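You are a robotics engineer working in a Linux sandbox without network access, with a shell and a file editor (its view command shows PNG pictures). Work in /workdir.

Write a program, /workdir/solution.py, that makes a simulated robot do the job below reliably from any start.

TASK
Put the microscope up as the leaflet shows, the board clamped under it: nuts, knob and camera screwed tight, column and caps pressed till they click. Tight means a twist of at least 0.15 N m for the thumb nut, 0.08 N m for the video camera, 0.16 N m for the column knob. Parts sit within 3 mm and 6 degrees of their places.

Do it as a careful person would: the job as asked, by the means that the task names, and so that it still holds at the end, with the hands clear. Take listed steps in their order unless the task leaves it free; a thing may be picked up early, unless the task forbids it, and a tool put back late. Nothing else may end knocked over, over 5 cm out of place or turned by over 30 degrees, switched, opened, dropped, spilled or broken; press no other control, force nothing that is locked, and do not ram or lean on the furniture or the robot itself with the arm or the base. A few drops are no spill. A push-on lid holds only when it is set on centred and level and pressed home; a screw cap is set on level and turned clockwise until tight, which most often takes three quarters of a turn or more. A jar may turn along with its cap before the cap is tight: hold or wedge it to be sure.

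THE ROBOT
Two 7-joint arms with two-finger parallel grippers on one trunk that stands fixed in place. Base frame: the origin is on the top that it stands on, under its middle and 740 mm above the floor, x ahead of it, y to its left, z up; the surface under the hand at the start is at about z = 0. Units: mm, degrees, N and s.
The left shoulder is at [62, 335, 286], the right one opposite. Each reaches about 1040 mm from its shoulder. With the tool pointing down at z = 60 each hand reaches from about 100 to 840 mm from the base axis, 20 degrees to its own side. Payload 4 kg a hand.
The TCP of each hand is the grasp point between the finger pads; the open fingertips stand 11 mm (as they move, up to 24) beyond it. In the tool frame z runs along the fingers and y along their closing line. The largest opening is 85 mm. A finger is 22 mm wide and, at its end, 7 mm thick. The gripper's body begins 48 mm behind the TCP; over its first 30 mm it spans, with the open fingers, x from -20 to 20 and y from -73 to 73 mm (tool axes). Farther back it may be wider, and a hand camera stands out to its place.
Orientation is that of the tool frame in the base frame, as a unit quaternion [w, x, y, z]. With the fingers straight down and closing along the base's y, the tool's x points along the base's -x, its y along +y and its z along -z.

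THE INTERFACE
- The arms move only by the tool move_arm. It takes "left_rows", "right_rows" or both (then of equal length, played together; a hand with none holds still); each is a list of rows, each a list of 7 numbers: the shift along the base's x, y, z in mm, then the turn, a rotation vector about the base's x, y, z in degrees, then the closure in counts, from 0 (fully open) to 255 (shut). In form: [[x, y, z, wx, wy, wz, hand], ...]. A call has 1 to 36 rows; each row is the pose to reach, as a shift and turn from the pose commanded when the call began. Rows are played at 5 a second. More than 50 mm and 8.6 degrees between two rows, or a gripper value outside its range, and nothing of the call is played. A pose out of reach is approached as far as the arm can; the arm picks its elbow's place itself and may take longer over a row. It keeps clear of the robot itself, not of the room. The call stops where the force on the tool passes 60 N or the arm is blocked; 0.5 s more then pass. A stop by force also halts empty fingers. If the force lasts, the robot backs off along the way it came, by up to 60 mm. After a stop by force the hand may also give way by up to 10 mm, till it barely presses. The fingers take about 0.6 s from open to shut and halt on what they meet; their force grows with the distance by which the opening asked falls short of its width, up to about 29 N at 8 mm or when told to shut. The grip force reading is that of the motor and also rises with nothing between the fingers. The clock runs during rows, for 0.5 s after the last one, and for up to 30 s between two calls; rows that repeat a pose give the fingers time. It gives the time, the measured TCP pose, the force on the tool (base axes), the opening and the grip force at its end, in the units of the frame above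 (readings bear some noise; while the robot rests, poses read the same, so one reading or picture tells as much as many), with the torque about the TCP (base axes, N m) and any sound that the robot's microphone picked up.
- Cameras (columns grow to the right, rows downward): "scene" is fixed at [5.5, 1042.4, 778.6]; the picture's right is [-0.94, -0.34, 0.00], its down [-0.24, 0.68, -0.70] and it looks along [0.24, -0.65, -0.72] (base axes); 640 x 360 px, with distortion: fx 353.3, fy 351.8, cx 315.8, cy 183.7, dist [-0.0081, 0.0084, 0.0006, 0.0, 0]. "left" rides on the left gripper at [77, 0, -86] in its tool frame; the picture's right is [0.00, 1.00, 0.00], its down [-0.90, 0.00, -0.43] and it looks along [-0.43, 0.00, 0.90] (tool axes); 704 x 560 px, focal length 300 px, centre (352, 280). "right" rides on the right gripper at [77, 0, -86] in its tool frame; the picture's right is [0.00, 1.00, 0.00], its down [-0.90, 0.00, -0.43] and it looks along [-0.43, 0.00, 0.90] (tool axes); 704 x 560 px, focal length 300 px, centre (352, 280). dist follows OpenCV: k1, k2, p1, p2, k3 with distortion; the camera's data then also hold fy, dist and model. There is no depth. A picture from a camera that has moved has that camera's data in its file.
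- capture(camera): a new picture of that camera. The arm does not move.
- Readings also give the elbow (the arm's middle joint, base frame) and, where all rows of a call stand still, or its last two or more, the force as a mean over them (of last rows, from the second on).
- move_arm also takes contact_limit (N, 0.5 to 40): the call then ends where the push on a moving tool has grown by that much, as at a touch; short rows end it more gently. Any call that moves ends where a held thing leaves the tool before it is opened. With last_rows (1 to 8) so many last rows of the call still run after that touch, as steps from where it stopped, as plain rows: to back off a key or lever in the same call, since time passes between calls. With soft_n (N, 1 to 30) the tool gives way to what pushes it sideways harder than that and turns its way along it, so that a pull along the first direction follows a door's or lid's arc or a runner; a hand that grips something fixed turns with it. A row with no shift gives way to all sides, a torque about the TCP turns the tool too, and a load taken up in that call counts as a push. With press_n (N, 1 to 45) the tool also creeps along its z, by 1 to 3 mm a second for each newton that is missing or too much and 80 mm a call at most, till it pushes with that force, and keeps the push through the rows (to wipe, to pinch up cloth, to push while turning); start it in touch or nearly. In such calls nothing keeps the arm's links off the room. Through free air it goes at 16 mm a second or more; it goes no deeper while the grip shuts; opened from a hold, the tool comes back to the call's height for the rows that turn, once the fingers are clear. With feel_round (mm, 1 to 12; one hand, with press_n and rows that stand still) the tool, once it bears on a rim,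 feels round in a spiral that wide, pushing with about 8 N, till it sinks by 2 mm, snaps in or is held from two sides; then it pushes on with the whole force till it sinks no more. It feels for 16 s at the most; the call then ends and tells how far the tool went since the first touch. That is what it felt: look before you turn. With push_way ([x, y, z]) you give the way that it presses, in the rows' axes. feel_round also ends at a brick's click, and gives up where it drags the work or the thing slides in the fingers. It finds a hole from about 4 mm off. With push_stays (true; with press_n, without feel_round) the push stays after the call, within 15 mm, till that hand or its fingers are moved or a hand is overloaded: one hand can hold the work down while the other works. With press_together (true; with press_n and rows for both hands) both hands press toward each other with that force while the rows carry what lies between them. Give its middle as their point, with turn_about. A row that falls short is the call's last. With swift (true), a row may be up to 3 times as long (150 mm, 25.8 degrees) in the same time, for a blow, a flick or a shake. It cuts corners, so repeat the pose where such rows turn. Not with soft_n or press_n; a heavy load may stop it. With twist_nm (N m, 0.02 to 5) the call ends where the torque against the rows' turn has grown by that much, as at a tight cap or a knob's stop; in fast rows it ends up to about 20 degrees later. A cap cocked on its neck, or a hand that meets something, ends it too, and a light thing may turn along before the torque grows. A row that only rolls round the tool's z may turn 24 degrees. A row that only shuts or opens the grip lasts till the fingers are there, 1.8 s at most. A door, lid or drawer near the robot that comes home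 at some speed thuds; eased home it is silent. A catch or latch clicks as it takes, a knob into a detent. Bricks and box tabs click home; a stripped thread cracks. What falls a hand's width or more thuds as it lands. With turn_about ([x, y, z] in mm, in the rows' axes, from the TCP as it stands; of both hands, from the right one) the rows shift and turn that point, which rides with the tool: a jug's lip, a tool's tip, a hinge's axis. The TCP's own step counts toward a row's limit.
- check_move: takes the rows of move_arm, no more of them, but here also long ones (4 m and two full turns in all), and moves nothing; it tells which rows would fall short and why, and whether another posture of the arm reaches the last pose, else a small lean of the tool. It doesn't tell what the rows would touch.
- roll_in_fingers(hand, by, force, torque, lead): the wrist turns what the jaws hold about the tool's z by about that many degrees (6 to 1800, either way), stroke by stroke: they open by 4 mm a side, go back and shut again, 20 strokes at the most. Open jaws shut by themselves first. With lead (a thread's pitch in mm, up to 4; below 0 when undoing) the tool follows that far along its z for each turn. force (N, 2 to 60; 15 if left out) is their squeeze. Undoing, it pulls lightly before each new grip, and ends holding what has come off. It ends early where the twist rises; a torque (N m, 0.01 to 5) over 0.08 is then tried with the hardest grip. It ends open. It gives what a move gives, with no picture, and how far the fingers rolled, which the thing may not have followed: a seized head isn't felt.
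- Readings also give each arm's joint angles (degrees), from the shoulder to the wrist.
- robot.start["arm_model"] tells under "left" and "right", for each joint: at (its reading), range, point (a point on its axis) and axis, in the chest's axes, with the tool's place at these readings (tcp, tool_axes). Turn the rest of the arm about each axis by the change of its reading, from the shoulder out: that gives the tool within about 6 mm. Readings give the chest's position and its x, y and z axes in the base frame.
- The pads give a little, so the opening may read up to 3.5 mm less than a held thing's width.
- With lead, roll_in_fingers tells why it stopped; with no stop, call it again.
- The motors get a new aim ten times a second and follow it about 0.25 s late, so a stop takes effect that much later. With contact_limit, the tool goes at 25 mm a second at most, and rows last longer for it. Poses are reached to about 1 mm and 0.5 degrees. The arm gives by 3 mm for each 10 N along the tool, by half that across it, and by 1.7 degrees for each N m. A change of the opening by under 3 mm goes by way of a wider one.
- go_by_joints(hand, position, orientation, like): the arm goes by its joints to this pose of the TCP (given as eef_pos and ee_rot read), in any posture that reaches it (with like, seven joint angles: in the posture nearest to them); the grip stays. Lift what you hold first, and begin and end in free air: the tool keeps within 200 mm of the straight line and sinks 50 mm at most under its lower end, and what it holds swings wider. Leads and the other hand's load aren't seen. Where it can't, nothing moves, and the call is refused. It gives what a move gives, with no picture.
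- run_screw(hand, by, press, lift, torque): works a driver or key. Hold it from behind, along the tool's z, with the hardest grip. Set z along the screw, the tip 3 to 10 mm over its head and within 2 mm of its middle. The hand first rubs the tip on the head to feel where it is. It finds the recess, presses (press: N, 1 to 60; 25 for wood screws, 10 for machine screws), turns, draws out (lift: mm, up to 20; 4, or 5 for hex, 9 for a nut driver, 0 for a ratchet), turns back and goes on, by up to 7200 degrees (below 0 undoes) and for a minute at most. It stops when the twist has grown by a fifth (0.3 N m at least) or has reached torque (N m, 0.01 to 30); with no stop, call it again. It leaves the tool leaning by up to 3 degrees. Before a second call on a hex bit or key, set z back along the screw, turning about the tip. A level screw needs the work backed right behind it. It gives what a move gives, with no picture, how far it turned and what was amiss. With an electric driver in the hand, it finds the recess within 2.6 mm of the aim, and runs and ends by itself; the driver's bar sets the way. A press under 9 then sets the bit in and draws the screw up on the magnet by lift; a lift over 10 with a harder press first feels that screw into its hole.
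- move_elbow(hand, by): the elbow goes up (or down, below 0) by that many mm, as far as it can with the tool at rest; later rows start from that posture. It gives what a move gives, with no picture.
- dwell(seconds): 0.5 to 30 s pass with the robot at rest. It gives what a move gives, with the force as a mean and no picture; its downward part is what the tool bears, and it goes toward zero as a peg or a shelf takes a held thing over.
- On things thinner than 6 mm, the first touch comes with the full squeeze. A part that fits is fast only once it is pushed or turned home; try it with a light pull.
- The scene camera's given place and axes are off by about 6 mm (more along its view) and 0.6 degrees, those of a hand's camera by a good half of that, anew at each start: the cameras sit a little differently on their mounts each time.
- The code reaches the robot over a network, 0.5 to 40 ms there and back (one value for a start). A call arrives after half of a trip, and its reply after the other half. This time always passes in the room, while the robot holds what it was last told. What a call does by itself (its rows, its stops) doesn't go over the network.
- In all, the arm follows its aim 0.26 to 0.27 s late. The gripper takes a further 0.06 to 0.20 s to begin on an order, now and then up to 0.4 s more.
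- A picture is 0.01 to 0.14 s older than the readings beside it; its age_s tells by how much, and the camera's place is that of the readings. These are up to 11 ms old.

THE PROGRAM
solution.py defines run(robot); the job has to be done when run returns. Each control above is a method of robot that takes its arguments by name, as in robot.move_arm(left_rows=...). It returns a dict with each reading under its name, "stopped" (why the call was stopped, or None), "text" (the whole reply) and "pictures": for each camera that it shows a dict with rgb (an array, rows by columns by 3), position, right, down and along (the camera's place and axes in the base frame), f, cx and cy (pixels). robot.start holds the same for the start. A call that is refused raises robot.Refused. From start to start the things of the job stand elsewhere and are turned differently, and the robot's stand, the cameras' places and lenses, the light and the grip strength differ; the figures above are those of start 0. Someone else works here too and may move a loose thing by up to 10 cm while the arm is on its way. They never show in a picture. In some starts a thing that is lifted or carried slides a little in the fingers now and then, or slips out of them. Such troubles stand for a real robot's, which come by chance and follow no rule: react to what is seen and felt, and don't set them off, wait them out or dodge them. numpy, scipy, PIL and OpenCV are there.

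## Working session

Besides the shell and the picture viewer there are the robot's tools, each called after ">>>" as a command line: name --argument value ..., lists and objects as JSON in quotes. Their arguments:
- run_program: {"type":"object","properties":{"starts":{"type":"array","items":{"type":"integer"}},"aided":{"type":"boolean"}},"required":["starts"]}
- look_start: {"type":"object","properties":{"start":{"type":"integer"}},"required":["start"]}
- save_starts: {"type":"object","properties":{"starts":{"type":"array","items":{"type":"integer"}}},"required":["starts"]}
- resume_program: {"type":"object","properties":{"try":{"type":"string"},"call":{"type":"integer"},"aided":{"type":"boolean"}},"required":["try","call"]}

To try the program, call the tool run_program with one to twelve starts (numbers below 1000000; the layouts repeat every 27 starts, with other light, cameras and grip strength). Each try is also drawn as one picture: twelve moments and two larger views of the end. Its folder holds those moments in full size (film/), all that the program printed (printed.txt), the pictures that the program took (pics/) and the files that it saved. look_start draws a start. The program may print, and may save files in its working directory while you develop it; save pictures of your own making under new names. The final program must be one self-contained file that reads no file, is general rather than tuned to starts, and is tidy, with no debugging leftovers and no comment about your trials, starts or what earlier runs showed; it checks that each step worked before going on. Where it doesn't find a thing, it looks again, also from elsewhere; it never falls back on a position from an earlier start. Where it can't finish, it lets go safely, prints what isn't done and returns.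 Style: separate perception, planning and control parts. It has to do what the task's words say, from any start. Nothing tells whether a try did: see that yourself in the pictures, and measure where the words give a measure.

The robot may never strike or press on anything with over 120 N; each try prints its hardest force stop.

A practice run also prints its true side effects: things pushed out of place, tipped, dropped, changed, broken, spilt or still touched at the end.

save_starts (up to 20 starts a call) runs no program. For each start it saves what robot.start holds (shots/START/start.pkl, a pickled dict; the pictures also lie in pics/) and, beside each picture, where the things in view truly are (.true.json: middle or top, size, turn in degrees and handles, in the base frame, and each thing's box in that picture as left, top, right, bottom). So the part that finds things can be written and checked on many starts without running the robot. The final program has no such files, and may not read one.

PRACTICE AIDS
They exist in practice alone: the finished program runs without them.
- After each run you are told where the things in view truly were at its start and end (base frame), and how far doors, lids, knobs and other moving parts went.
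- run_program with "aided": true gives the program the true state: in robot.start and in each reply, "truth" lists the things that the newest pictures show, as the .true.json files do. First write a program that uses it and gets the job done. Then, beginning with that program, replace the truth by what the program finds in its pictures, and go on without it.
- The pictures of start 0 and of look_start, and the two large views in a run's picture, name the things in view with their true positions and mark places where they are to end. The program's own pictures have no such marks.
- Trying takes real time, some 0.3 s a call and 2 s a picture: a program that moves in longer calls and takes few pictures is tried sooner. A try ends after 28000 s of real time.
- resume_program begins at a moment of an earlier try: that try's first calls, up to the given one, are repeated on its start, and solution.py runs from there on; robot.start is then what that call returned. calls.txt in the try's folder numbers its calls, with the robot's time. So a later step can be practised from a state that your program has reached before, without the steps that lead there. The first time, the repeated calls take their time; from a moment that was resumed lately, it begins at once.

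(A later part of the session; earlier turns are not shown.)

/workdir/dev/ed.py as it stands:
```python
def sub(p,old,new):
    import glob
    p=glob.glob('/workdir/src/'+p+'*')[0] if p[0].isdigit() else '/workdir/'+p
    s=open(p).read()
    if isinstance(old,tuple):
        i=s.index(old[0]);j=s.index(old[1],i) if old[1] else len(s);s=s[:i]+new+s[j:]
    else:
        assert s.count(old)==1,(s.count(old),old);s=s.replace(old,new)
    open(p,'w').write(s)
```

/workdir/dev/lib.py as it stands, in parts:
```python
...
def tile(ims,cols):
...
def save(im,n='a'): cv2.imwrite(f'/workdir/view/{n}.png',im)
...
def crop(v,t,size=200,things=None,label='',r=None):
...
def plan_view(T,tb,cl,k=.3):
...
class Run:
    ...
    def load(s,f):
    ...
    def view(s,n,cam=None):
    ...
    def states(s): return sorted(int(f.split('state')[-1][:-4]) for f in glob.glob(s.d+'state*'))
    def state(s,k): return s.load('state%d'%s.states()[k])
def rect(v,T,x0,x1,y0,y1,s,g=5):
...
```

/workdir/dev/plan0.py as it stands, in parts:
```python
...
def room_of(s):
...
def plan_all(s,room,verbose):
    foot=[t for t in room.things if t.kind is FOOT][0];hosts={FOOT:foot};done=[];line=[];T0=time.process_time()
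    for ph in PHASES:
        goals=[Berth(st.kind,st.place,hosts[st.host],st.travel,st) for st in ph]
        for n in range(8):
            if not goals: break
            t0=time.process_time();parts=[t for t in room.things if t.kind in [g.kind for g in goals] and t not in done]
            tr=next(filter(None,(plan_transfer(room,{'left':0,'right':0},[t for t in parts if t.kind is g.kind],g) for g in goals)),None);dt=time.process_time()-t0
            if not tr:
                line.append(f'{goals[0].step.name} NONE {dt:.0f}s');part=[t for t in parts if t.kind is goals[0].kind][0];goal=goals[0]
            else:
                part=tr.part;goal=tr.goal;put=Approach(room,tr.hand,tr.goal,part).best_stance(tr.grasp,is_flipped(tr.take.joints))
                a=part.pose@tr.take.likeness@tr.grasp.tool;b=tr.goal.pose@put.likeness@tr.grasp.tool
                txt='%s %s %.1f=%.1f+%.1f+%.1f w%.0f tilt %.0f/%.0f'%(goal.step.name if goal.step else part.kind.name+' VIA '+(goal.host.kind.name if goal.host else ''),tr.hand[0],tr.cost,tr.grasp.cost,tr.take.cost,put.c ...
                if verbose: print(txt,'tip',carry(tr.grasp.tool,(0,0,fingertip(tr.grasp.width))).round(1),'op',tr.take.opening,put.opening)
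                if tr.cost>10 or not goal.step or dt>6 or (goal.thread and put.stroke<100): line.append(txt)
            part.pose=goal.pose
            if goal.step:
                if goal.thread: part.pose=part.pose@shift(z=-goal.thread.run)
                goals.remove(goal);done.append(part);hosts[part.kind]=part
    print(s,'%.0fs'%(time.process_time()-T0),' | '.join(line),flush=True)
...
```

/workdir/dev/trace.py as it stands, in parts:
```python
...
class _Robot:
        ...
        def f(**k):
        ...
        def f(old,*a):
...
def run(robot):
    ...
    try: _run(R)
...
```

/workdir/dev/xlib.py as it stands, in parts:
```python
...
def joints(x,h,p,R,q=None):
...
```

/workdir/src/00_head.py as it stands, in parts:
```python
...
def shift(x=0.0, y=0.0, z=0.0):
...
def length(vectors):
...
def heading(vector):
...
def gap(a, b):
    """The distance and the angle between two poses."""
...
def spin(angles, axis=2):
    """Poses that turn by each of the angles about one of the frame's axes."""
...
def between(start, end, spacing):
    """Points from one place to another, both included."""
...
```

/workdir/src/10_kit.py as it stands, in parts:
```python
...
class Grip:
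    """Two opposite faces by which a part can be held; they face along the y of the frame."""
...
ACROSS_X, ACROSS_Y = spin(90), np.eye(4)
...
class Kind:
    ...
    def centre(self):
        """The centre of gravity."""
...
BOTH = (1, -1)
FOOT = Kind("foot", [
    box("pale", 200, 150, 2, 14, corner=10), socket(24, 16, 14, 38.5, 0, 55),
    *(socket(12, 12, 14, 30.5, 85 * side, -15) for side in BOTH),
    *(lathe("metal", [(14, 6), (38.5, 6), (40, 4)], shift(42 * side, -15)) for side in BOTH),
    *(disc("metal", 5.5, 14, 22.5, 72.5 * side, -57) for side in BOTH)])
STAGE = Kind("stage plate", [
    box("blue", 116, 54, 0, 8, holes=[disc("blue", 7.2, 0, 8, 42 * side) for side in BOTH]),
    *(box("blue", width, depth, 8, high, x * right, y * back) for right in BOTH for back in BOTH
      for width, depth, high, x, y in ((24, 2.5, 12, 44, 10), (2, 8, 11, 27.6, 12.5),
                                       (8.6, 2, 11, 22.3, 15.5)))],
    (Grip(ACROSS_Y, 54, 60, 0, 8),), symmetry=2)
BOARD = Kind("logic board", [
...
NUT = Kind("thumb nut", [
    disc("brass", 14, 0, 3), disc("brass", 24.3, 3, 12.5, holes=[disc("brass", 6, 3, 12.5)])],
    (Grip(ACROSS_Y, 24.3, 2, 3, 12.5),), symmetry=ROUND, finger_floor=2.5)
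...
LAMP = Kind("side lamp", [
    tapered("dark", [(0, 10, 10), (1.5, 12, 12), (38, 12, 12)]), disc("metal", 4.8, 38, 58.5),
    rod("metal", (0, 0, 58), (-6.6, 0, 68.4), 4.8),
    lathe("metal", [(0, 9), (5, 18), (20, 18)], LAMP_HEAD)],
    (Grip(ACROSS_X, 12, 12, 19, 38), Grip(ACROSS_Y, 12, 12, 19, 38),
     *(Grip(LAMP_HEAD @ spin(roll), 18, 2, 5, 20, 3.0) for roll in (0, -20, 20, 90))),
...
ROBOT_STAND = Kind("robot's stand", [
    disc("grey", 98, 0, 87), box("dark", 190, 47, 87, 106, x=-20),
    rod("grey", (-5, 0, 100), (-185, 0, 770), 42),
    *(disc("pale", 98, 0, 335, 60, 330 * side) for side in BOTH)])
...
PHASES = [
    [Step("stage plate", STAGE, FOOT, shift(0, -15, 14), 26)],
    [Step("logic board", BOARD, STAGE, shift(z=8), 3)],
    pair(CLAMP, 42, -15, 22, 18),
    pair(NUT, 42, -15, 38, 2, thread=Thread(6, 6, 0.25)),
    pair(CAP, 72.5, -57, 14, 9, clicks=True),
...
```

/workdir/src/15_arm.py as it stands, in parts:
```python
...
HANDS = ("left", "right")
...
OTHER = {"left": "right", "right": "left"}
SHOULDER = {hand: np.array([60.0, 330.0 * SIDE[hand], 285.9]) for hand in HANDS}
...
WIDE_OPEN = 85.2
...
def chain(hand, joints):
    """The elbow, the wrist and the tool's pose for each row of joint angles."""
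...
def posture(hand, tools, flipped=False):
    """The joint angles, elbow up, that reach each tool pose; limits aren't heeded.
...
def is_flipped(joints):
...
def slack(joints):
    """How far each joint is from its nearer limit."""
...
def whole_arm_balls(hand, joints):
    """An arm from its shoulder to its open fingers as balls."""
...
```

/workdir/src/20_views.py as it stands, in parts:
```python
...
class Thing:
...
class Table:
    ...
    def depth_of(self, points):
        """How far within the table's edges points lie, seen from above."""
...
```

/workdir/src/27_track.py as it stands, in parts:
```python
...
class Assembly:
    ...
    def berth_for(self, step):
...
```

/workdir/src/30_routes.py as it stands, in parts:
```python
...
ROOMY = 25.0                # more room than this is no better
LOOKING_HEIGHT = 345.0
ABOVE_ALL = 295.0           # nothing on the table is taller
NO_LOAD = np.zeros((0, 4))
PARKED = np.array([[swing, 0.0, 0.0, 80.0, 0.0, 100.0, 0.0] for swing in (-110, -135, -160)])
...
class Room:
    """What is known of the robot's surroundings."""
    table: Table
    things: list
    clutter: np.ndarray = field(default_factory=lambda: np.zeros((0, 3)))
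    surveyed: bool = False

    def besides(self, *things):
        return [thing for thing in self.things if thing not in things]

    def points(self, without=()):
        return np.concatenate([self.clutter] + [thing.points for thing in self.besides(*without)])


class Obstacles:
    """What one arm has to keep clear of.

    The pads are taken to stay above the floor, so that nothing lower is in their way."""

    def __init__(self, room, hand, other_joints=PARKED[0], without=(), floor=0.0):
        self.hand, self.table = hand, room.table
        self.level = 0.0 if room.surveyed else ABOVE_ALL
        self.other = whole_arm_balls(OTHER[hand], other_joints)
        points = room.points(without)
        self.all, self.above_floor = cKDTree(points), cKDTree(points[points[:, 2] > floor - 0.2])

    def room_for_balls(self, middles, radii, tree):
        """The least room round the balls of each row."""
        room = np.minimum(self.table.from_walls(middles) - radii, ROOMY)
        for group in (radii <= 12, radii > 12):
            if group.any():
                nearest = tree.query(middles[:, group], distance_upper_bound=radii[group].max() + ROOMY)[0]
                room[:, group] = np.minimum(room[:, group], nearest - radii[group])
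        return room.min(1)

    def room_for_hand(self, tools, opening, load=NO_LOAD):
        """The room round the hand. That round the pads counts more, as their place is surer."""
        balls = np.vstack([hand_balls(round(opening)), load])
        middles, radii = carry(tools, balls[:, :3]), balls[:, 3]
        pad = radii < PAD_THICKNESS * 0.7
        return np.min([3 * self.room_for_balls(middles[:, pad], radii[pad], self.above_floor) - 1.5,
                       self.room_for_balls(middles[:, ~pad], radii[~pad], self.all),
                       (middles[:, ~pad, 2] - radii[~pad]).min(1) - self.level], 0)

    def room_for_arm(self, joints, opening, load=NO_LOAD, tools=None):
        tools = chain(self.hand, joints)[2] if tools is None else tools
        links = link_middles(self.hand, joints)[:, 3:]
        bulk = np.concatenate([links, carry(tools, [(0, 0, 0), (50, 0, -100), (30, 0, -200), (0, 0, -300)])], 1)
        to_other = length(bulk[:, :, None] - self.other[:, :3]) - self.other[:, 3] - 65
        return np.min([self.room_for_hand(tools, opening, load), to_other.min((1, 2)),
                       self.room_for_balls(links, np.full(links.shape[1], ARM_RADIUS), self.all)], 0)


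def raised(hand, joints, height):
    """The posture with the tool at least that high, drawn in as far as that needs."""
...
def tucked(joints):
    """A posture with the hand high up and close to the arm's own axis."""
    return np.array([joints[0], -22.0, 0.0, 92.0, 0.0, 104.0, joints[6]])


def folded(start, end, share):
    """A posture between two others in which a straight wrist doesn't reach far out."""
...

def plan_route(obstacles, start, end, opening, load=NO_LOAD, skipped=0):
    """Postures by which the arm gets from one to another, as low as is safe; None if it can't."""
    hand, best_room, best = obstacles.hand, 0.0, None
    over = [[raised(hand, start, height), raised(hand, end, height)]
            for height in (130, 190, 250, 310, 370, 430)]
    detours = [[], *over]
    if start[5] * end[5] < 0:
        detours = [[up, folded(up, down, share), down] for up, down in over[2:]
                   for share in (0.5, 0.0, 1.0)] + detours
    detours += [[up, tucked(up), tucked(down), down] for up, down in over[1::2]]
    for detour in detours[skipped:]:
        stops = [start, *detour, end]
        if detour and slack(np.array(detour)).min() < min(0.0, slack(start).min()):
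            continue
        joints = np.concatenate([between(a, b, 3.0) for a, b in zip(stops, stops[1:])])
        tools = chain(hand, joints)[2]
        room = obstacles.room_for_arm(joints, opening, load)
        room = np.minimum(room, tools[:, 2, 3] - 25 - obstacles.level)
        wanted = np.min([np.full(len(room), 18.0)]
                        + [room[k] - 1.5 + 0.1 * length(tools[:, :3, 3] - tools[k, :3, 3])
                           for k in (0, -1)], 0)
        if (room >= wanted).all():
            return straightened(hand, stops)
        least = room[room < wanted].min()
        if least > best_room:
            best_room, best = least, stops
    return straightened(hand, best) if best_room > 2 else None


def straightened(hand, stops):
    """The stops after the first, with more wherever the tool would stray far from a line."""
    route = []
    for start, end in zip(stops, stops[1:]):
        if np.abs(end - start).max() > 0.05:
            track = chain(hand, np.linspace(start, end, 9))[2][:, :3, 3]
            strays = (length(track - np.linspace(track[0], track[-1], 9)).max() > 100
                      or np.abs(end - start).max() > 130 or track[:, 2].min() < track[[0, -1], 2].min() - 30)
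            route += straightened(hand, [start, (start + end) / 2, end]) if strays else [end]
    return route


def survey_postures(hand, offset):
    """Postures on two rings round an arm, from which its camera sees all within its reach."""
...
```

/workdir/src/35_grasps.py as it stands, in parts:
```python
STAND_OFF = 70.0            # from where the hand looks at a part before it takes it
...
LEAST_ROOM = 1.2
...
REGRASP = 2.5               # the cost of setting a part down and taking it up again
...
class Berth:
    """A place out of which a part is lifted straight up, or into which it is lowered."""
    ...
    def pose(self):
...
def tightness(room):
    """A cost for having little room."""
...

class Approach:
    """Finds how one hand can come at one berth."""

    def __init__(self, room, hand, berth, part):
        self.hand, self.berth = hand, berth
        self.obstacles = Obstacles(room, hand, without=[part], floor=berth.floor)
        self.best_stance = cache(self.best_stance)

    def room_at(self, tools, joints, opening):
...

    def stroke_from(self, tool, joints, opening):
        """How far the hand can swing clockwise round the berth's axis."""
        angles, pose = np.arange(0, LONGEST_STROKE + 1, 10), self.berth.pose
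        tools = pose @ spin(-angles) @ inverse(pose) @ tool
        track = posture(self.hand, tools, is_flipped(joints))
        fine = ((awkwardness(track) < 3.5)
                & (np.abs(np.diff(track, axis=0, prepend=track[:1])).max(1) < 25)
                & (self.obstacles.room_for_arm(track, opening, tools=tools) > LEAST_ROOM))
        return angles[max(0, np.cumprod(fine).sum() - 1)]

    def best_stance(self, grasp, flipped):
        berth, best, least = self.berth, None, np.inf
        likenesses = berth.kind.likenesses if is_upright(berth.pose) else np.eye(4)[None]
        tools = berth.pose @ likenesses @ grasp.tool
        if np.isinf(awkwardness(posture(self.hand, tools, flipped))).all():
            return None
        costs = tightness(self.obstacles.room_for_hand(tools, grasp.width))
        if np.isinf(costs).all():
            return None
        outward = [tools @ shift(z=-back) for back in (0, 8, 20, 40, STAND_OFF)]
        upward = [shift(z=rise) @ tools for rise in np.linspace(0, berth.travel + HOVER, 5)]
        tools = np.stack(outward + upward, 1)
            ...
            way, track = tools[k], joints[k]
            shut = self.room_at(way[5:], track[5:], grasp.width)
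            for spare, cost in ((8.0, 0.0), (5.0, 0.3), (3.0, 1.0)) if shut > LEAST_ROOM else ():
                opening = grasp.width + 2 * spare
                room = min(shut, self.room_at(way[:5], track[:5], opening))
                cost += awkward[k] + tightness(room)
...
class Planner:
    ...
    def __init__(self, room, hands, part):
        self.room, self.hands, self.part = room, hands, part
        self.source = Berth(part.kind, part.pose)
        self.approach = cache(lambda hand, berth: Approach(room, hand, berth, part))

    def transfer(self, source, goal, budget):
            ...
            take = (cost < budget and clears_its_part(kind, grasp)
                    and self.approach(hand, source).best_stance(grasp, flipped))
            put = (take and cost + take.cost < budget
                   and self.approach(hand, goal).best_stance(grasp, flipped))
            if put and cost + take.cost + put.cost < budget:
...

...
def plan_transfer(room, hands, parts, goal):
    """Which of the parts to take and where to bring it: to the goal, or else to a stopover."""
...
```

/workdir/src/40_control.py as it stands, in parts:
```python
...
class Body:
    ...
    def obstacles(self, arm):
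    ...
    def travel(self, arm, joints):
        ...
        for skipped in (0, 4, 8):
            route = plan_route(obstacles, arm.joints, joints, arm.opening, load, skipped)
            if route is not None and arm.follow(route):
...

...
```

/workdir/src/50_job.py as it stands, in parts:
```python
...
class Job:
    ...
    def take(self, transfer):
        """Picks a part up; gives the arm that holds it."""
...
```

```bash
cd /workdir && grep -h "^   #" runs/029_start*/log.txt | grep -v -E "TOUCH|TWIST|q3 -?[0-9]+ *('.*')?$" | sed 's/  */ /g' | cut -c1-200 | head; for s in 18 16; do echo; grep -E "twist=|^== .*nut" runs/029_start$s/log.txt | python -c "
import sys,re
n=0
for l in sys.stdin:
    if l.startswith('=='):
        n+=1
        if n>3: break
        print();print(l.strip(),end=': ');continue
    z=float(re.search(r'-> \[(.*?)\]',l).group(1).split()[2]);print('%.1f/%s%s'%(z,re.search(r'Tz (\S+)',l).group(1),'T' if 'TWIST' in l else ''),end=' ')
" | cut -c1-420; done; grep -E "PLAN.*nut" runs/029_start1[68]/log.txt | sed 's/  */ /g'
```

```text
 #644 1210 l 6x[ 0. 0. 0. -0. -0. -0. 255.] press=8.0 feel_=4 -> [ 251.9 -234.8 198.9] F [ 0.5 -0.8 0.8] Tz 0.00 op 31.7 q3 -3 it sank and bears again, or is held from two sides; the comm 
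 #1041 2067 l 6x[ 0. 0. 0. -0. -0. -0. 255.] press=8.0 feel_=4 -> [ 330.3 -151.3 58.3] F [ 0.4 -1. 1. ] Tz -0.01 op 12.1 q3 2 it sank and bears again, or is held from two sides; the comm 
 #514 916 l 6x[ 0. 0. 0. 0. 0. -0. 255.] press=8.0 feel_=4 -> [ 365. -171. 92.8] F [0.1 1.1 0.4] Tz 0.00 op 23.9 q3 2 it sank and bears again, or is held from two sides; the comm 'snap'
 #680 1228 r 6x[ 0. 0. 0. -0. 0. 0. 255.] press=8.0 feel_=4 -> [ 319.2 -191.4 172.6] F [-1.6 0.7 0.3] Tz -0.01 op 28.0 q3 -10 it sank and bears again, or is held from two sides; the comm 
 #175 329 l 6x[ 0. 0. 0. 0. -0. 0. 255.] press=8.0 feel_=4 -> [292. 282.9 52.6] F [ 1.3 -0.6 0.7] Tz -0.02 op 15.9 q3 -4 it sank and bears again, or is held from two sides; the comm 
 #432 805 r 6x[ 0. 0. 0. 0. -0. 0. 255.] press=8.0 feel_=4 -> [ 350.2 -244.8 43. ] F [ 2.2 -0.5 0.5] Tz -0.01 op 21.8 q3 2 it sank and bears again, or is held from two sides; the comm 'snap'
 #460 849 r 6x[ 0. 0. 0. 0. 0. 0. 255.] press=8.0 feel_=4 -> [ 242.2 -150.5 43.1] F [-0.5 0. 1. ] Tz 0.00 op 21.8 q3 -0 it sank and bears again, or is held from two sides; the comm 'snap'
 #489 902 r 6x[ 0. 0. 0. 0. 0. -0. 255.] press=8.0 feel_=4 -> [ 377.9 -102. 98. ] F [-0.9 -0.2 0.9] Tz 0.03 op 23.9 q3 -1 it sank and bears again, or is held from two sides; the comm 'snap'
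 #84 178 l 1x[ -0.1 0.6 0.1 0.1 -0.1 0.3 255. ] -> [247.6 207.5 67.9] F [ 0.3 -0.1 0.9] Tz 0.02 op 0.1 q3 -1 the held thing left the tool; the commanded pose is now the 
 #228 473 l 11x[ 0. 0. 42. 0. -0. 0. 255.] conta=7.0 -> [240.8 232.4 55.5] F [-0.3 0.7 0.6] Tz -0.04 op 0.0 q3 0 the held thing left the tool; the commanded pose is now the 


== right thumb nut call 180 t 336 cpu 48: 64.9/0.03 64.1/0.01 64.3/0.05 63.4/0.01 63.1/-0.02 62.8/0.00 61.4/0.00 61.9/0.02 61.3/0.01 60.9/-0.01 60.0/-0.01 59.9/0.06 59.9/0.03 59.2/0.03 59.4/-0.02 58.5/0.01 58.5/0.07 57.9/0.08 57.7/0.08 58.6/0.10 58.8/0.10 58.3/0.17 
== right thumb nut call 343 t 659 cpu 50: 63.6/-0.01 64.2/0.00 63.6/0.00 63.0/-0.01 63.4/-0.03 62.6/0.00 61.9/0.04 62.2/0.03 61.2/0.06 61.2/0.04 60.4/-0.01 59.8/0.03 59.5/0.05 59.3/0.04 59.0/0.05 58.1/0.09 58.1/0.04 58.5/0.07 58.4/0.09 57.8/0.04 58.0/0.02 
== right thumb nut call 471 t 952 cpu 51: 64.5/0.06 64.9/0.03 64.4/0.03 62.9/0.12 63.6/0.07 62.3/0.10 61.8/0.07 61.6/0.10 60.8/0.05 61.4/0.09 60.7/0.05 60.8/0.10 59.6/0.11 59.4/0.09 59.4/0.05 58.4/0.04 59.0/0.08 59.2/0.11 58.6/0.01T 58.2/0.16 58.8/0.10 59.1/0.00T 


== right thumb nut call 145 t 264 cpu 28: 64.4/0.03 64.7/0.00 63.7/-0.01 63.6/0.01 63.3/-0.01 62.5/0.02 62.2/0.03 61.7/0.01 61.1/-0.04 61.5/0.01 60.9/-0.02 60.3/0.03 60.0/0.03 59.7/-0.02 58.9/-0.02 58.9/-0.12T 58.9/-0.10T 
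== left thumb nut call 268 t 496 cpu 30: 65.5/0.02 64.8/0.01 63.5/-0.02 64.1/0.01 63.2/-0.02 62.9/-0.01 62.8/-0.01 61.4/0.05 61.7/-0.01 61.6/-0.02 61.1/0.01 59.8/0.00 60.0/0.00 58.9/0.04 59.2/0.03 59.1/-0.14T 59.0/-0.12T 199.4/0.02 206.4/0.02 202.8/0.09 203.6/0.03 204.0/-0.02 204.0/0.01 203.1/0.06 203.0/0.03 202.4/0.02 201.9/0.04 201.4/0.00 201.1/0.01 200.6/0.02 199.1/0.03 199.5/-0.01 199.4/0.05 198.7/0.03 198.2/-0.0
runs/029_start16/log.txt: PLAN right thumb nut left cost 2.0 w 24 z [ 0. 0. -100.] tip [0. 0. 2.5] from [189.3 -44.4 7.1] 1s
runs/029_start16/log.txt: PLAN left thumb nut left cost 2.6 w 24 z [ 12. 0. -99.] tip [1.2 0. 3.8] from [350.2 318.9 7.1] 1s
runs/029_start18/log.txt: PLAN right thumb nut left cost 2.5 w 24 z [ 12. 0. -99.] tip [1.2 0. 3.8] from [392.2 551.9 7.1] 1s
```

```bash
cd /workdir && ls runs/029_start18 | head -20; ./sm 029_start18 "right thumb nut" | head -14; ./lg 029_start18 196 212 140; python - <<'E'
exec(open('dev/lib.py').read())
R=Run('029_start18');ms=sorted(int(f.split('measure')[-1][:-4]) for f in glob.glob(R.d+'measure*'));print(ms)
ims=[]
for n in ms[-14:-10]:
    A,v,room=R.load('measure%d'%n);t=Thing(NUT,A.foot.pose@shift(42,-15,32))
    ims+=[crop(v,t,300,[],str(n),r=45),crop(v,t,300,None,str(n),r=45)]
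save(tile(ims[::2]+ims[1::2],4))
E
```

```text
calls.txt
film
film.png
log.txt
pics
printed.txt
rec
solution.py
== right thumb nut call 180 t 336 cpu 48
 PLAN right thumb nut left cost 2.5 w 24 z [12 0 -99] tip [1.2 0 3.8] from [392.2 551.9 7.1] 1s
 again v41 thumb nut True marks 0.70 0.72 delta [0.5 -0.1 0 0 0 -0]
 held v42 thumb nut True marks 0.76 0.77 0.77 0.76 delta [-0.4 0 1.2 -0.5 1.9 -0]
 measure v42 foot True marks 0.64 0.09 delta [0.9 -1.3 0 0 0 -0]
 lowered thumb nut to 1.1 side [0.2 0.7]
 measure v43 foot True marks 0.64 0.64 delta [-1.6 -0.5 0 0 0 0.1]
 sits v43 thumb nut True marks 0.89 0.87 delta [-0.2 -0.2 0.1 0 0.2 -0]
 measure v44 foot True marks 0.66 delta [1.5 0.7 0 0 0 0.2]
right thumb nut: the part didn't get tight
== right thumb nut call 343 t 659 cpu 50
 measure v45 foot True marks 0.60 0.13 delta [0.5 -0.5 0 0 0 0.1]
right thumb nut: the part didn't get tight
== right thumb nut call 471 t 952 cpu 51
 #196 360 l 1x[0.6 0.3 -0.3 0 0.1 -0.2 255] -> [293 191.2 72.1] F [0.2 -0.4 -0.9] Tz -0.01 op 24.8 q3 -2 
 #197 361 l 1x[-0.4 0 -0.3 0.2 -0.1 0.1 255] -> [292.8 191 71.9] F [-0.3 -0.7 -1.2] Tz -0.01 op 24.8 q3 -1 
 #198 362 l 10x[0 0 -11.3 0 0 0 255] conta=3.5 -> [292.7 191.9 65.7] F [1 0.8 0] Tz -0.02 op 23.7 q3 -1 TOUCH 
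 lowered thumb nut to 1.1 side [0.2 0.7]
 #199 367 l 17x[-4 -0.8 0 0 0 -140 255] twist=0.25 press=4.0 -> [288.6 192.6 64.9] F [-0.4 4 4.7] Tz 0.03 op 23.7 q3 -18 
 #200 368 l 6x[0 0 0 0 0 0 255] press=1.0 -> [288.7 192.6 65] F [1.3 3 -2.4] Tz 0.00 op 23.7 q3 -18 
 #201 370 l 7x[0 0 4 0 0 0 255] conta=4.5 -> [288.7 192.5 65] F [1.3 2.2 -0.1] Tz -0.02 op 23.7 q3 -18 TOUCH 
 #202 370 l 1x[0 0.1 0 -0.1 0 0 255] -> [288.7 192.6 65] F [0.8 4.2 1.8] Tz 0.00 op 23.7 q3 -18 
 #203 372 l 1x[0 0 0 0 0 0 134] -> [288.7 192.6 64.9] F [1.2 0 0.5] Tz -0.03 op 40.4 q3 -18 
 #204 374 l 9x[-10.9 -1.7 69.1 0 0 0 134] -> [277.2 189.3 134.4] F [0 -0.4 0.4] Tz -0.01 op 40.4 q3 -42 
 measure v43 foot True marks 0.64 0.64 delta [-1.6 -0.5 0 0 0 0.1]
 sits v43 thumb nut True marks 0.89 0.87 delta [-0.2 -0.2 0.1 0 0.2 -0]
 #206 378 l J -> [296.5 560.3 272.1] F [-0.4 -0.8 -0.1] Tz -0.02 op 40.4 q3 -16 
 #207 381 l J -> [-45.3 621.3 451.9] F [0.8 0 0] Tz 0.01 op 40.4 q3 18 
 #208 382 r 1x[0 0 0 0 0 0 0] -> [-44.4 -621.3 451.8] F [-0.2 -0.4 0.3] Tz -0.02 op 85.0 q3 6 
 #209 385 r J -> [219.7 -675.7 433] F [-0.4 -0.1 0.9] Tz -0.01 op 85.0 q3 3 
 #210 388 r J -> [479 -491.7 402.7] F [0 -0.1 0.3] Tz 0.01 op 85.0 q3 3 
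 #211 390 r J -> [533.2 -130.6 361.5] F [0.9 -0.6 -0.7] Tz 0.01 op 85.0 q3 1 
 #212 393 r J -> [287.5 194.6 309.8] F [-0.3 0.3 0.3] Tz -0.01 op 85.0 q3 0 
[30, 31, 33, 34, 36, 37, 39, 40, 42, 43, 44, 45, 46, 47, 48, 49, 50, 51, 52, 53, 54, 55, 56]
```

View /workdir/view/a.png

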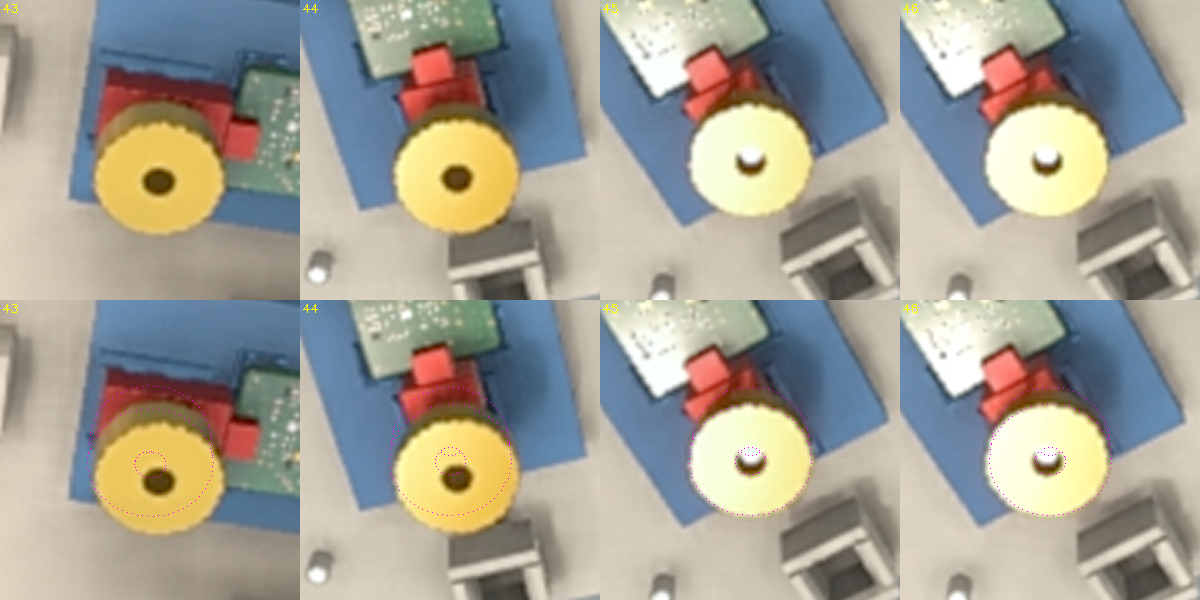

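```bash
cd /workdir && python - <<'E'
exec(open('dev/ed.py').read())
sub('30',('def plan_route(','def straightened('),'''class Router:
    """Finds ways for an arm from one posture to another."""

    def __init__(self, obstacles, start, end, opening, load=NO_LOAD):
        self.obstacles, self.hand, self.opening, self.load = obstacles, obstacles.hand, opening, load
        self.start, self.end = start, end
        self.end_places, self.end_rooms = self.survey(np.array([start, end]))

    def survey(self, joints):
        """The tool's place and the room round the arm in each posture."""
        tools = chain(self.hand, joints)[2]
        room = self.obstacles.room_for_arm(joints, self.opening, self.load, tools)
        return tools[:, :3, 3], np.minimum(room, tools[:, 2, 3] - 25 - self.obstacles.level)

    def tightest(self, stops):
        """The least room on a way, of the places that have less than is wanted there."""
        if slack(np.array(stops)).min() < min(0.0, slack(self.start).min(), slack(self.end).min()):
            return -np.inf
        places, room = self.survey(np.concatenate([between(a, b, 3.0) for a, b in zip(stops, stops[1:])]))
        wanted = self.end_rooms - 1.5 + 0.1 * length(places[:, None] - self.end_places)
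        return room[room < wanted.min(1, initial=18.0)].min(initial=np.inf)

    def ways_out(self, joints):
        """The best few ways that lead aside from a posture and then up."""
        tool = chain(self.hand, joints)[2]
        asides = [shift(*reach * way[:2], 35) @ tool
                  for reach in (50, 120) for way in spin(np.arange(0, 360, 45))[:, 0]]
        asides = posture(self.hand, np.array(asides), is_flipped(joints))
        asides = [joints] + [aside for aside in asides if self.tightest([joints, aside]) > SCANT]
        ways = [max(([aside, raised(self.hand, aside, height)] for aside in asides),
                    key=lambda way: self.tightest([joints, *way])) for height in (190, 310, 430)]
        return [way for way in ways if self.tightest([joints, *way]) > SCANT]

    def detours(self):
        """Series of postures that might lead from the start to the end, the low and plain ones first."""
        over = [[raised(self.hand, joints, height) for joints in (self.start, self.end)]
                for height in (130, 190, 250, 310, 370, 430)]
        if is_flipped(self.start) != is_flipped(self.end):
            for (up, down), share in itertools.product(over[2:], (0.5, 0.0, 1.0)):
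                yield [up, folded(up, down, share), down]
        yield from [[], *over]
        yield from ([up, tucked(up), tucked(down), down] for up, down in over[1::2])
        for up, down in itertools.product(self.ways_out(self.start), self.ways_out(self.end)):
            for middle in ([], [tucked(up[-1]), tucked(down[-1])], [folded(up[-1], down[-1], 0.5)]):
                yield up + middle + down[::-1]

    def route(self, skipped=0):
        """The postures of the first roomy way, or else of the least tight; None if there is none."""
        best_room, best = SCANT, None
        for detour in itertools.islice(self.detours(), skipped, None):
            stops = [self.start, *detour, self.end]
            if len(self.load) and len({is_flipped(joints) for joints in stops}) > 1:
                continue
            room = self.tightest(stops)
            if room > best_room:
                best_room, best = room, stops
            if room == np.inf:
                break
        return best and straightened(self.hand, best)


''')
sub('30','LOOKING_HEIGHT =','SCANT = 2.0                 # the least room through which the arm is moved at speed\nLOOKING_HEIGHT =')
sub('40','route = plan_route(obstacles, arm.joints, joints, arm.opening, load, skipped)','route = Router(obstacles, arm.joints, joints, arm.opening, load).route(skipped)')
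E
cat > dev/rt.py <<'E'
exec(open('dev/lib.py').read())
def step_named(n): return [s for p in PHASES for s in p if s.name==n][0]
def lastview(R): return max(int(f.split('/v')[-1][:-4]) for f in glob.glob(R.d+'v*'))
for s,name in ((14,'left board clamp'),(25,'right dimmer cap')):
    R=Run(f'029_start{s}');room,A,done,*_=R.state(-1);st=step_named(name);goal=A.berth_for(st)
    tr=plan_transfer(room,{'left':.5,'right':0},[t for t in room.besides(*A.things) if t.kind is st.kind],goal)
    print(s,tr.hand,tr.cost,tr.part.centre,tr.take.joints)
    end=posture(tr.hand,tr.part.pose@tr.take.likeness@tr.grasp.tool@shift(z=-STAND_OFF),is_flipped(tr.take.joints))
    ob=Obstacles(room,tr.hand);t=time.process_time()
    for op in (WIDE_OPEN,tr.take.opening):
        r=Router(ob,PARKED[0],end,op);print(op,r.end_rooms,r.end_places[1]);ro=r.route();print(ro and np.array([chain(tr.hand,j)[2][:3,3] for j in ro]).round().tolist(),time.process_time()-t)
E
python dev/rt.py
```

```text
14 right 11.29162725206449 [146.01 348.27   5.16] [ 76.46  75.83   0.    25.79 -13.35  85.49 -60.9 ]
85.2 [25. 25.] [166.19 351.72  94.21]
[[3.0, -490.0, 476.0], [221.0, -384.0, 476.0], [112.0, -168.0, 476.0], [167.0, 111.0, 434.0], [196.0, 308.0, 190.0], [200.0, 317.0, 129.0], [166.0, 352.0, 94.0]] 0.4306224200000002
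49.0 [25. 25.] [166.19 351.72  94.21]
[[3.0, -490.0, 476.0], [221.0, -384.0, 476.0], [112.0, -168.0, 476.0], [167.0, 111.0, 434.0], [196.0, 308.0, 190.0], [200.0, 317.0, 129.0], [166.0, 352.0, 94.0]] 0.85339586
25 right 2.449182396240479 [161.13 348.58   7.76] [ 78.4   70.49   0.    36.2   -6.84  75.68 -69.32]
85.2 [25.   23.01] [170.05 350.15  98.37]
[[254.0, -693.0, 438.0], [469.0, -446.0, 506.0], [592.0, 13.0, 404.0], [166.0, 338.0, 190.0], [170.0, 350.0, 98.0]] 0.4290159389999997
37.6 [25.   23.01] [170.05 350.15  98.37]
[[254.0, -693.0, 438.0], [469.0, -446.0, 506.0], [592.0, 13.0, 404.0], [166.0, 338.0, 190.0], [170.0, 350.0, 98.0]] 0.8562103589999999
```

```bash
cd /workdir && for s in 14 25; do grep -m1 -B7 -A3 "no clear way" runs/029_start$s/log.txt | sed 's/  */ /g; s/\[ /[/g; s/ \]/]/g; s/\. / /g; s/\.\]/]/g; s/-0 /0 /g' | cut -c1-150; echo; done
```

```text
 sits v35 board clamp True marks 0.63 0.63 delta [0 0.1 -0.1 0 0.2 -0.6]
right board clamp: done
== left board clamp call 152 t 284 cpu 38
 PLAN left board clamp VIA [301.5 300 0] right cost 12.3 w 33 z [0 26 -97] tip [-3.5 2.6 4] from [146 348.3 5.2] 1s
 #153 289 l J -> [329.8 510.9 269.9] F [0 -0.1 0.1] Tz -0.02 op 32.4 q3 0 
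 #154 293 l J -> [-45.1 621.2 452] F [-0.8 0 0.1] Tz -0.03 op 32.4 q3 20 
 #155 294 r 1x[0 0 0 0 0 0 0] -> [-44.8 -621.4 451.4] F [-0.3 0 -0.9] Tz -0.01 op 85.1 q3 12 
left board clamp: the right arm has no clear way
== left board clamp call 155 t 294 cpu 39
 PLAN left board clamp VIA [301.5 300 0] right cost 12.3 w 33 z [0 26 -97] tip [-3.5 2.6 4] from [146 348.3 5.2] 1s
 #156 296 r 1x[0 0 0 0 0 0 0] -> [-44.8 -621.4 451.4] F [-0.5 0.8 -0.2] Tz 0.01 op 85.1 q3 12 

== right dimmer cap call 468 t 830 cpu 43
 PLAN right dimmer cap right cost 2.9 w 22 z [12 0 -99] tip [1.2 0 4.8] from [161.1 348.6 7.8] 0s
 #469 833 l J -> [431.3 148.6 207] F [0.2 0.8 -0.2] Tz 0.01 op 40.4 q3 -7 
 #470 836 l J -> [434.4 464.3 289.7] F [-0.1 -0.1 0.7] Tz 0.03 op 40.4 q3 -6 
 #471 838 l J -> [212.8 658.9 372.9] F [0.5 1.1 -0.2] Tz 0.04 op 40.4 q3 1 
 #472 841 l J -> [-45.4 621.3 451.8] F [-0.4 0.2 0.1] Tz 0.04 op 40.4 q3 12 
 #473 842 r 1x[0 0 0 0 0 0 0] -> [-44.3 -621.5 452] F [-0.5 0 -0.4] Tz -0.01 op 84.9 q3 19 
right dimmer cap: the right arm has no clear way
== right dimmer cap call 473 t 842 cpu 44
 PLAN right dimmer cap right cost 2.9 w 22 z [12 0 -99] tip [1.2 0 4.8] from [161.1 348.6 7.8] 0s
 #474 843 r 1x[0 0 0 0 0 0 0] -> [-44.3 -621.5 452] F [-0.3 1 1] Tz 0.01 op 84.9 q3 19 
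```

```bash
cd /workdir && python - <<'E'
exec(open('dev/ed.py').read())
sub('30',('class Obstacles:','    def room_for_balls'),'''class Obstacles:
    """What one arm has to keep clear of.

    The pads are taken to stay above a floor, so that nothing lower is in their way."""

    def __init__(self, room, hand, other_joints=PARKED[0], without=()):
        self.hand, self.table, self.mishaps = hand, room.table, room.mishaps
        self.level = 0.0 if room.surveyed else ABOVE_ALL
        self.other = whole_arm_balls(OTHER[hand], other_joints)
        points = room.points(without)
        self.above = cache(lambda floor: cKDTree(points[points[:, 2] > floor - 0.2]))

''')
sub('30','def room_for_hand(self, tools, opening, load=NO_LOAD):','def room_for_hand(self, tools, opening, load=NO_LOAD, floor=0.0):')
sub('30','radii[pad], self.above_floor)','radii[pad], self.above(round(floor, 1)))')
sub('30','radii[~pad], self.all)','radii[~pad], self.above(0.0))')
sub('30','def room_for_arm(self, joints, opening, load=NO_LOAD, tools=None):','def room_for_arm(self, joints, opening, load=NO_LOAD, tools=None, floor=0.0):')
sub('30','self.room_for_hand(tools, opening, load)','self.room_for_hand(tools, opening, load, floor)')
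sub('30','ARM_RADIUS), self.all)','ARM_RADIUS), self.above(0.0))')
sub('30','''    surveyed: bool = False
''','''    surveyed: bool = False
    mishaps: list = field(default_factory=list)     # tool poses that were aimed for in vain
''')
sub('35',('    def __init__(self, room, hand, berth, part):','    def stroke_from'),'''    def __init__(self, obstacles, berth, leeway=0.0):
        self.obstacles, self.hand, self.berth, self.leeway = obstacles, obstacles.hand, berth, leeway
        self.floor, self.stances = berth.floor, {}

    def room_at(self, tools, joints, opening):
        return self.obstacles.room_for_arm(joints, opening, NO_LOAD, tools, self.floor) + self.leeway

    def misgivings(self, tools):
        """A cost for each tool pose that is like one with which something went wrong."""
        return np.array([sum(REGRASP for other in self.obstacles.mishaps if max(gap(tool, other)) < 25)
                         for tool in tools])

''')
sub('35','(self.obstacles.room_for_arm(track, opening, tools=tools) > LEAST_ROOM)','(self.room_at(tools, track, opening) > LEAST_ROOM)')
sub('35','''    def best_stance(self, grasp, flipped):
''','''    def stance(self, grasp, flipped):
        if (grasp, flipped) not in self.stances:
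            self.stances[grasp, flipped] = self.best_stance(grasp, flipped)
        return self.stances[grasp, flipped]

    def best_stance(self, grasp, flipped):
''')
sub('35','''        costs = tightness(self.obstacles.room_for_hand(tools, grasp.width))
        if np.isinf(costs).all():
            return None
''','''        costs = tightness(self.obstacles.room_for_hand(tools, grasp.width, floor=self.floor) + self.leeway)
        if np.isinf(costs).all():
            return None
        costs += self.misgivings(tools)
''')
sub('35','shut = self.room_at(way[5:], track[5:], grasp.width)','shut = self.room_at(way[5:], track[5:], grasp.width).min()')
sub('35','self.room_at(way[:5], track[:5], opening))','self.room_at(way[:5], track[:5], opening).min())')
sub('35','''        self.source = Berth(part.kind, part.pose)
        self.approach = cache(lambda hand, berth: Approach(room, hand, berth, part))
''','''        self.source = Berth(part.kind, part.pose, travel=way_out(part, room))
        obstacles = cache(lambda hand: Obstacles(room, hand, without=[part]))
        self.approach = cache(lambda hand, berth: Approach(obstacles(hand), berth))
''')
sub('35','self.approach(hand, source).best_stance(','self.approach(hand, source).stance(')
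sub('35','self.approach(hand, goal).best_stance(','self.approach(hand, goal).stance(')
sub('35','class Approach:','''def way_out(part, room):
    """How far a part has to rise to be clear of what it is threaded on or stuck in."""
    own, others = part.points, room.points([part])
    sides = ConvexHull(own[:, :2]).equations
    others = others[length((others - part.centre)[:, :2]) < part.kind.radius + 2]
    heights = others[(others[:, :2] @ sides[:, :2].T + sides[:, 2]).max(1) < 2, 2] - own[:, 2].min()
    heights = np.r_[3.0, np.sort(heights[heights > 3]), np.inf]
    return heights[np.argmax(np.diff(heights) > 8)]


class Approach:''')
sub('10','''    (Grip(ACROSS_Y, 54, 60, 0, 8),), symmetry=2)''','''    (Grip(ACROSS_Y, 54, 60, 0, 8), Grip(ACROSS_Y, 54, 116, 0, 8, 2.0),
     *(Grip(shift(44 * side), 22.5, 24, 8, 12, 5.0) for side in BOTH),
     Grip(ACROSS_X, 57.2, 33, 8, 11, 6.0)), symmetry=2)''')
sub('dev/plan0.py','Approach(room,tr.hand,tr.goal,part)','Approach(Obstacles(room,tr.hand,without=[part]),tr.goal)')
sub('dev/lib.py',"def state(s,k): return s.load('state%d'%s.states()[k])","def state(s,k): r=s.load('state%d'%s.states()[k]);vars(r[0]).setdefault('mishaps',[]);return r")
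open('dev/lib.py','a').write('''def step_named(n): return [s for p in PHASES for s in p if s.name==n][0]
def numbers(R,n): return sorted(int(f.split('/'+n)[-1][:-4]) for f in glob.glob(R.d+n+'[0-9]*'))
''')
E
python - <<'E'
exec(open('dev/lib.py').read())
R=Run('029_start21');room,A,*_=R.state(0);print([ (R.load('v%d'%n)[0][0]) for n in numbers(R,'v')]);tb=room.table;print(tb.axes.T,tb.low,tb.high)
print(tb.axes.T@SHOULDER['left'],[ (t.kind.name,t.centre.round().tolist()) for t in room.things if t.kind in (STAGE,FOOT)])
save(tile([plan_view(room.things,tb,room.clutter),R.view(1).rgb[:,:,::-1]],2))
E
./lg 029_start21 1 60 110 | grep " l " | head
```

```text
['s', 'r', 'l', 'r', 'r', 'r', 'r', 'r', 'r', 'r', 'r', 'r', 'r', 'r']
[[ 0.72  0.69  0.  ]
 [-0.69  0.72  0.  ]] [ -219.91 -1517.53] [557.88 256.57]
[272.4 195.7] [('foot', [267.0, -165.0, 9.0]), ('stage plate', [67.0, -61.0, 4.0])]
 #1 1 l 2x[0 0 31.4 0 0 0 0] -> [541.2 -47.7 345.1] F [0.1 -1 -0.4] Tz 0.00 op 85.1 q3 -4 
 #3 7 l J -> [195 226.3 476.3] F [0.6 -0.7 -0.6] Tz 0.01 op 85.1 q3 0 
 #4 11 l J -> [172.9 456.9 475.8] F [0.2 -0.1 -1.2] Tz 0.04 op 85.1 q3 -1 
 #5 16 l J -> [-59.2 451.6 475.5] F [0 0 0.3] Tz -0.03 op 85.1 q3 2 
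 #6 18 l J -> [-158.3 550.4 451.4] F [-0.5 0.1 -0.3] Tz 0.01 op 85.1 q3 -1 
```

View /workdir/view/a.png

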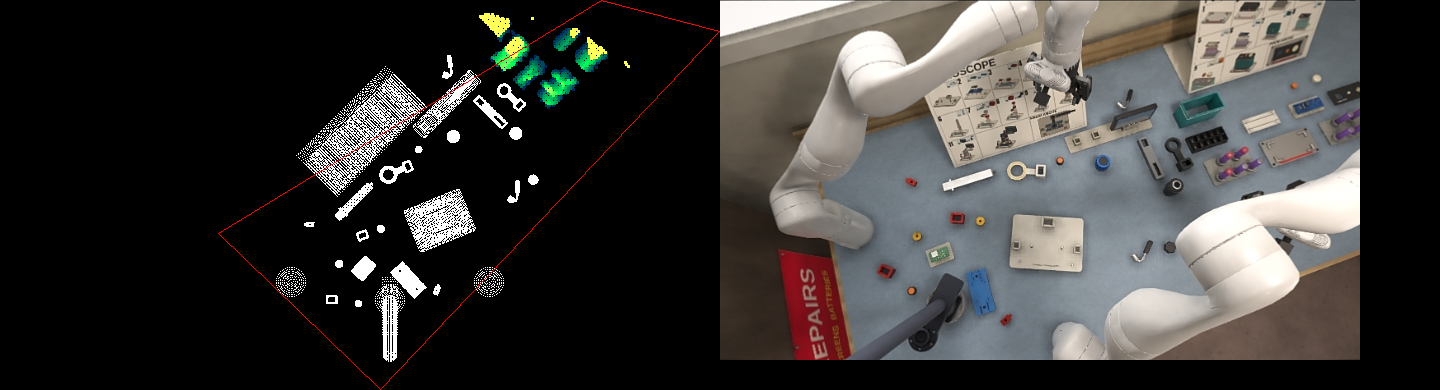

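```bash
cd /workdir && python - <<'E'
exec(open('dev/plan0.py').read().split("if __name__")[0])
R=Run('029_start21');room,A,*_=R.state(0);bare=Room(room.table,[Thing(ROBOT_STAND,np.eye(4))]);ob=Obstacles(bare,'left')
for j in survey_postures('left',0):
    p=chain('left',j)[2][:3,3];r=Router(ob,PARKED[1],j,WIDE_OPEN);ro=r.route();print(p.round(),'%.0f'%room.table.depth_of(p),r.end_rooms,ro and len(ro))
plan_all(21,room,False)
E
./lg 029_start21 20 60 110 | tail -n +8 | head -12
```

```text
[ 59.  65. 345.] 251 [25. 25.] None
[246. 142. 345.] 282 [25. 25.] None
[325. 329. 345.] 96 [ 25.   -14.22] None
[248. 516. 345.] 21 [  25.   -112.48] 3
[ 61. 595. 345.] -129 [25.   -7.49] 1
[-32. 857. 345.] -382 [  25.   -249.25] 1
[154. 857. 345.] -253 [  25.   -622.15] 1
[329. 793. 345.] -229 [  25.   -825.84] 2
[471. 673. 345.] -248 [  25.   -855.12] 2
[563. 512. 345.] -203 [  25.   -763.57] 3
[595. 329. 345.] -98 [  25.   -485.77] 4
[562. 146. 345.] 52 [ 25.   -55.21] None
[469. -15. 345.] 231 [25. 25.] None
[ 326. -134.  345.] 362 [25. 25.] None
[ 152. -197.  345.] 192 [25.   24.33] None
21 129s stage plate l 10.5=6.2+4.3+0.0 w54 tilt -15/-15 2.0s | lower spacer r 4.5=2.3+0.2+2.0 w36 tilt -25/-25 6.5s | side lamp VIA  r 18.4=1.4+0.1+0.2 w12 tilt 3/5 55.8s | side lamp VIA rack r 14.2=5.2+0.6+0.4 w12 tilt 43/-45 50.7s | side lamp VIA  r 10.9=1.4+0.4+0.1 w12 tilt -2/-2 0.7s
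 #32 56 r J -> [231.2 -656.5 429.2] F [-0.5 0.3 0.6] Tz -0.01 op 85.1 q3 3 
 #33 59 r J -> [-44.6 -621.5 451.9] F [0.2 0.2 0] Tz 0.03 op 85.1 q3 16 
== stage plate call 33 t 59 cpu 19
stage plate: no hand can bring the part to its place
== stage plate call 33 t 59 cpu 23
stage plate: no hand can bring the part to its place
== stage plate call 33 t 59 cpu 27
stage plate: no hand can bring the part to its place
== stage plate call 33 t 59 cpu 31
stage plate: no hand can bring the part to its place
== stage plate call 33 t 59 cpu 35
stage plate: no hand can bring the part to its place
```

```bash
cd /workdir && python - <<'E'
exec(open('dev/plan0.py').read().split("if __name__")[0])
out=[]
for s in range(27):
    try: room=room_of(s) if os.path.exists(f'dev/found/{s}.pkl') else Run(f'029_start{s}').state(0)[0]
    except Exception as e: continue
    tb=room.table;P=np.concatenate([t.points for t in room.things if t.kind is not ROBOT_STAND])@tb.axes;sh=max((SHOULDER[h]@tb.axes)[0] for h in HANDS)
    out.append('%d: yaw %.0f depth %.0f far %.0f/%.0f side %.0f'%(s,heading(tb.axes[:,0]),tb.high[0]-tb.low[0],tb.high[0]-sh,P[:,0].max()-sh,(SHOULDER['right']@tb.axes)[1]-tb.low[1]))
print('\n'.join(out))
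E
```

```text
0: yaw 0 depth 778 far 643/651 side 64
1: yaw 0 depth 777 far 640/655 side 327
2: yaw -0 depth 779 far 640/650 side 901
3: yaw 44 depth 791 far 290/296 side 1247
4: yaw 0 depth 786 far 650/649 side 728
5: yaw 0 depth 784 far 648/650 side 899
6: yaw -1 depth 780 far 640/642 side 900
7: yaw -1 depth 789 far 638/661 side 892
8: yaw 0 depth 780 far 644/651 side 901
9: yaw 44 depth 792 far 294/297 side 1136
10: yaw -1 depth 781 far 640/648 side 906
11: yaw -0 depth 784 far 641/645 side 1044
12: yaw -0 depth 786 far 644/655 side 896
13: yaw -0 depth 788 far 593/607 side 901
14: yaw 0 depth 785 far 641/652 side 899
15: yaw 0 depth 880 far 642/649 side 722
16: yaw -0 depth 774 far 589/603 side 902
17: yaw 0 depth 778 far 641/649 side 904
18: yaw -0 depth 780 far 639/648 side 816
19: yaw 44 depth 772 far 278/304 side 952
20: yaw -0 depth 792 far 646/654 side 826
21: yaw 44 depth 778 far 285/297 side 1238
22: yaw -1 depth 826 far 643/650 side 909
24: yaw 0 depth 777 far 641/650 side 623
25: yaw -1 depth 784 far 641/664 side 901
```

```bash
cd /workdir && python - <<'E'
exec(open('dev/ed.py').read())
sub('30','''    """A posture with the hand high up and close to the arm's own axis."""
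    return np.array([joints[0], -22.0, 0.0, 92.0, 0.0, 104.0, joints[6]])''','''    """A posture with the hand high up and close to the arm's own axis, its camera aside."""
    return np.array([joints[0], -22.0, 0.0, 92.0, 0.0, 104.0, np.copysign(90.0, joints[6])])''')
E
python - <<'E'
exec(open('dev/plan0.py').read().split("if __name__")[0])
R=Run('029_start21');room,A,*_=R.state(0);bare=Room(room.table,[Thing(ROBOT_STAND,np.eye(4))]);ob=Obstacles(bare,'left')
for j in survey_postures('left',0)[[0,1,12,13,14]]:
    p=chain('left',j)[2][:3,3];r=Router(ob,PARKED[0],j,WIDE_OPEN);ro=r.route();print(p.round(),r.end_rooms,ro and len(ro))
import cProfile,pstats
goal=A.berth_for(step_named('right side lamp'));lamps=[t for t in room.things if t.kind is LAMP];print([(l.centre,l.pose[2,:3]) for l in lamps])
cProfile.run("tr=plan_transfer(room,{'left':0,'right':0},[max(lamps,key=lambda l:l.centre[0])],goal)",'/tmp/p');print(tr.cost)
pstats.Stats('/tmp/p').sort_stats('cumtime').print_stats(18)
E
```

```text
[ 59.  65. 345.] [25. 25.] 5
[246. 142. 345.] [25. 25.] None
[469. -15. 345.] [25. 25.] None
[ 326. -134.  345.] [25. 25.] None
[ 152. -197.  345.] [25.   24.33] 5
[(array([ 773.94, -193.83,   10.35]), array([-0.04,  1.  ,  0.07])), (array([ 357.64, -415.74,    8.15]), array([-0.02,  1.  ,  0.03]))]
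9.848859716931155
Tue Dec 22 18:21:12 2026    /tmp/p

         953118 function calls (953012 primitive calls) in 1.266 seconds

   Ordered by: cumulative time
   List reduced from 270 to 18 due to restriction <18>

   ncalls  tottime  percall  cumtime  percall filename:lineno(function)
        1    0.000    0.000    1.266    1.266 {built-in method builtins.exec}
        1    0.000    0.000    1.266    1.266 <string>:1(<module>)
        1    0.000    0.000    1.266    1.266 /workdir/src/35_grasps.py:306(plan_transfer)
      3/2    0.000    0.000    0.938    0.469 /workdir/src/35_grasps.py:255(first_of)
       20    0.005    0.000    0.647    0.032 /workdir/src/35_grasps.py:239(transfer)
        4    0.010    0.003    0.444    0.111 /workdir/src/35_grasps.py:106(grasps_for)
      481    0.001    0.000    0.338    0.001 /workdir/src/20_views.py:38(points)
        1    0.000    0.000    0.329    0.329 /workdir/src/35_grasps.py:233(__init__)
        1    0.001    0.001    0.329    0.329 /workdir/src/35_grasps.py:154(way_out)
       19    0.004    0.000    0.326    0.017 /workdir/src/10_kit.py:73(skin)
       20    0.003    0.000    0.320    0.016 /workdir/src/30_routes.py:27(points)
        1    0.201    0.201    0.291    0.291 /workdir/src/35_grasps.py:284(stopovers)
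     1112    0.032    0.000    0.252    0.000 /workdir/src/35_grasps.py:91(looseness)
    23137    0.216    0.000    0.216    0.000 {method 'reduce' of 'numpy.ufunc' objects}
       64    0.023    0.000    0.193    0.003 /workdir/src/00_head.py:163(skin)
     2885    0.001    0.000    0.172    0.000 /workdir/src/35_grasps.py:189(stance)
      195    0.002    0.000    0.172    0.001 /workdir/src/35_grasps.py:194(best_stance)
```

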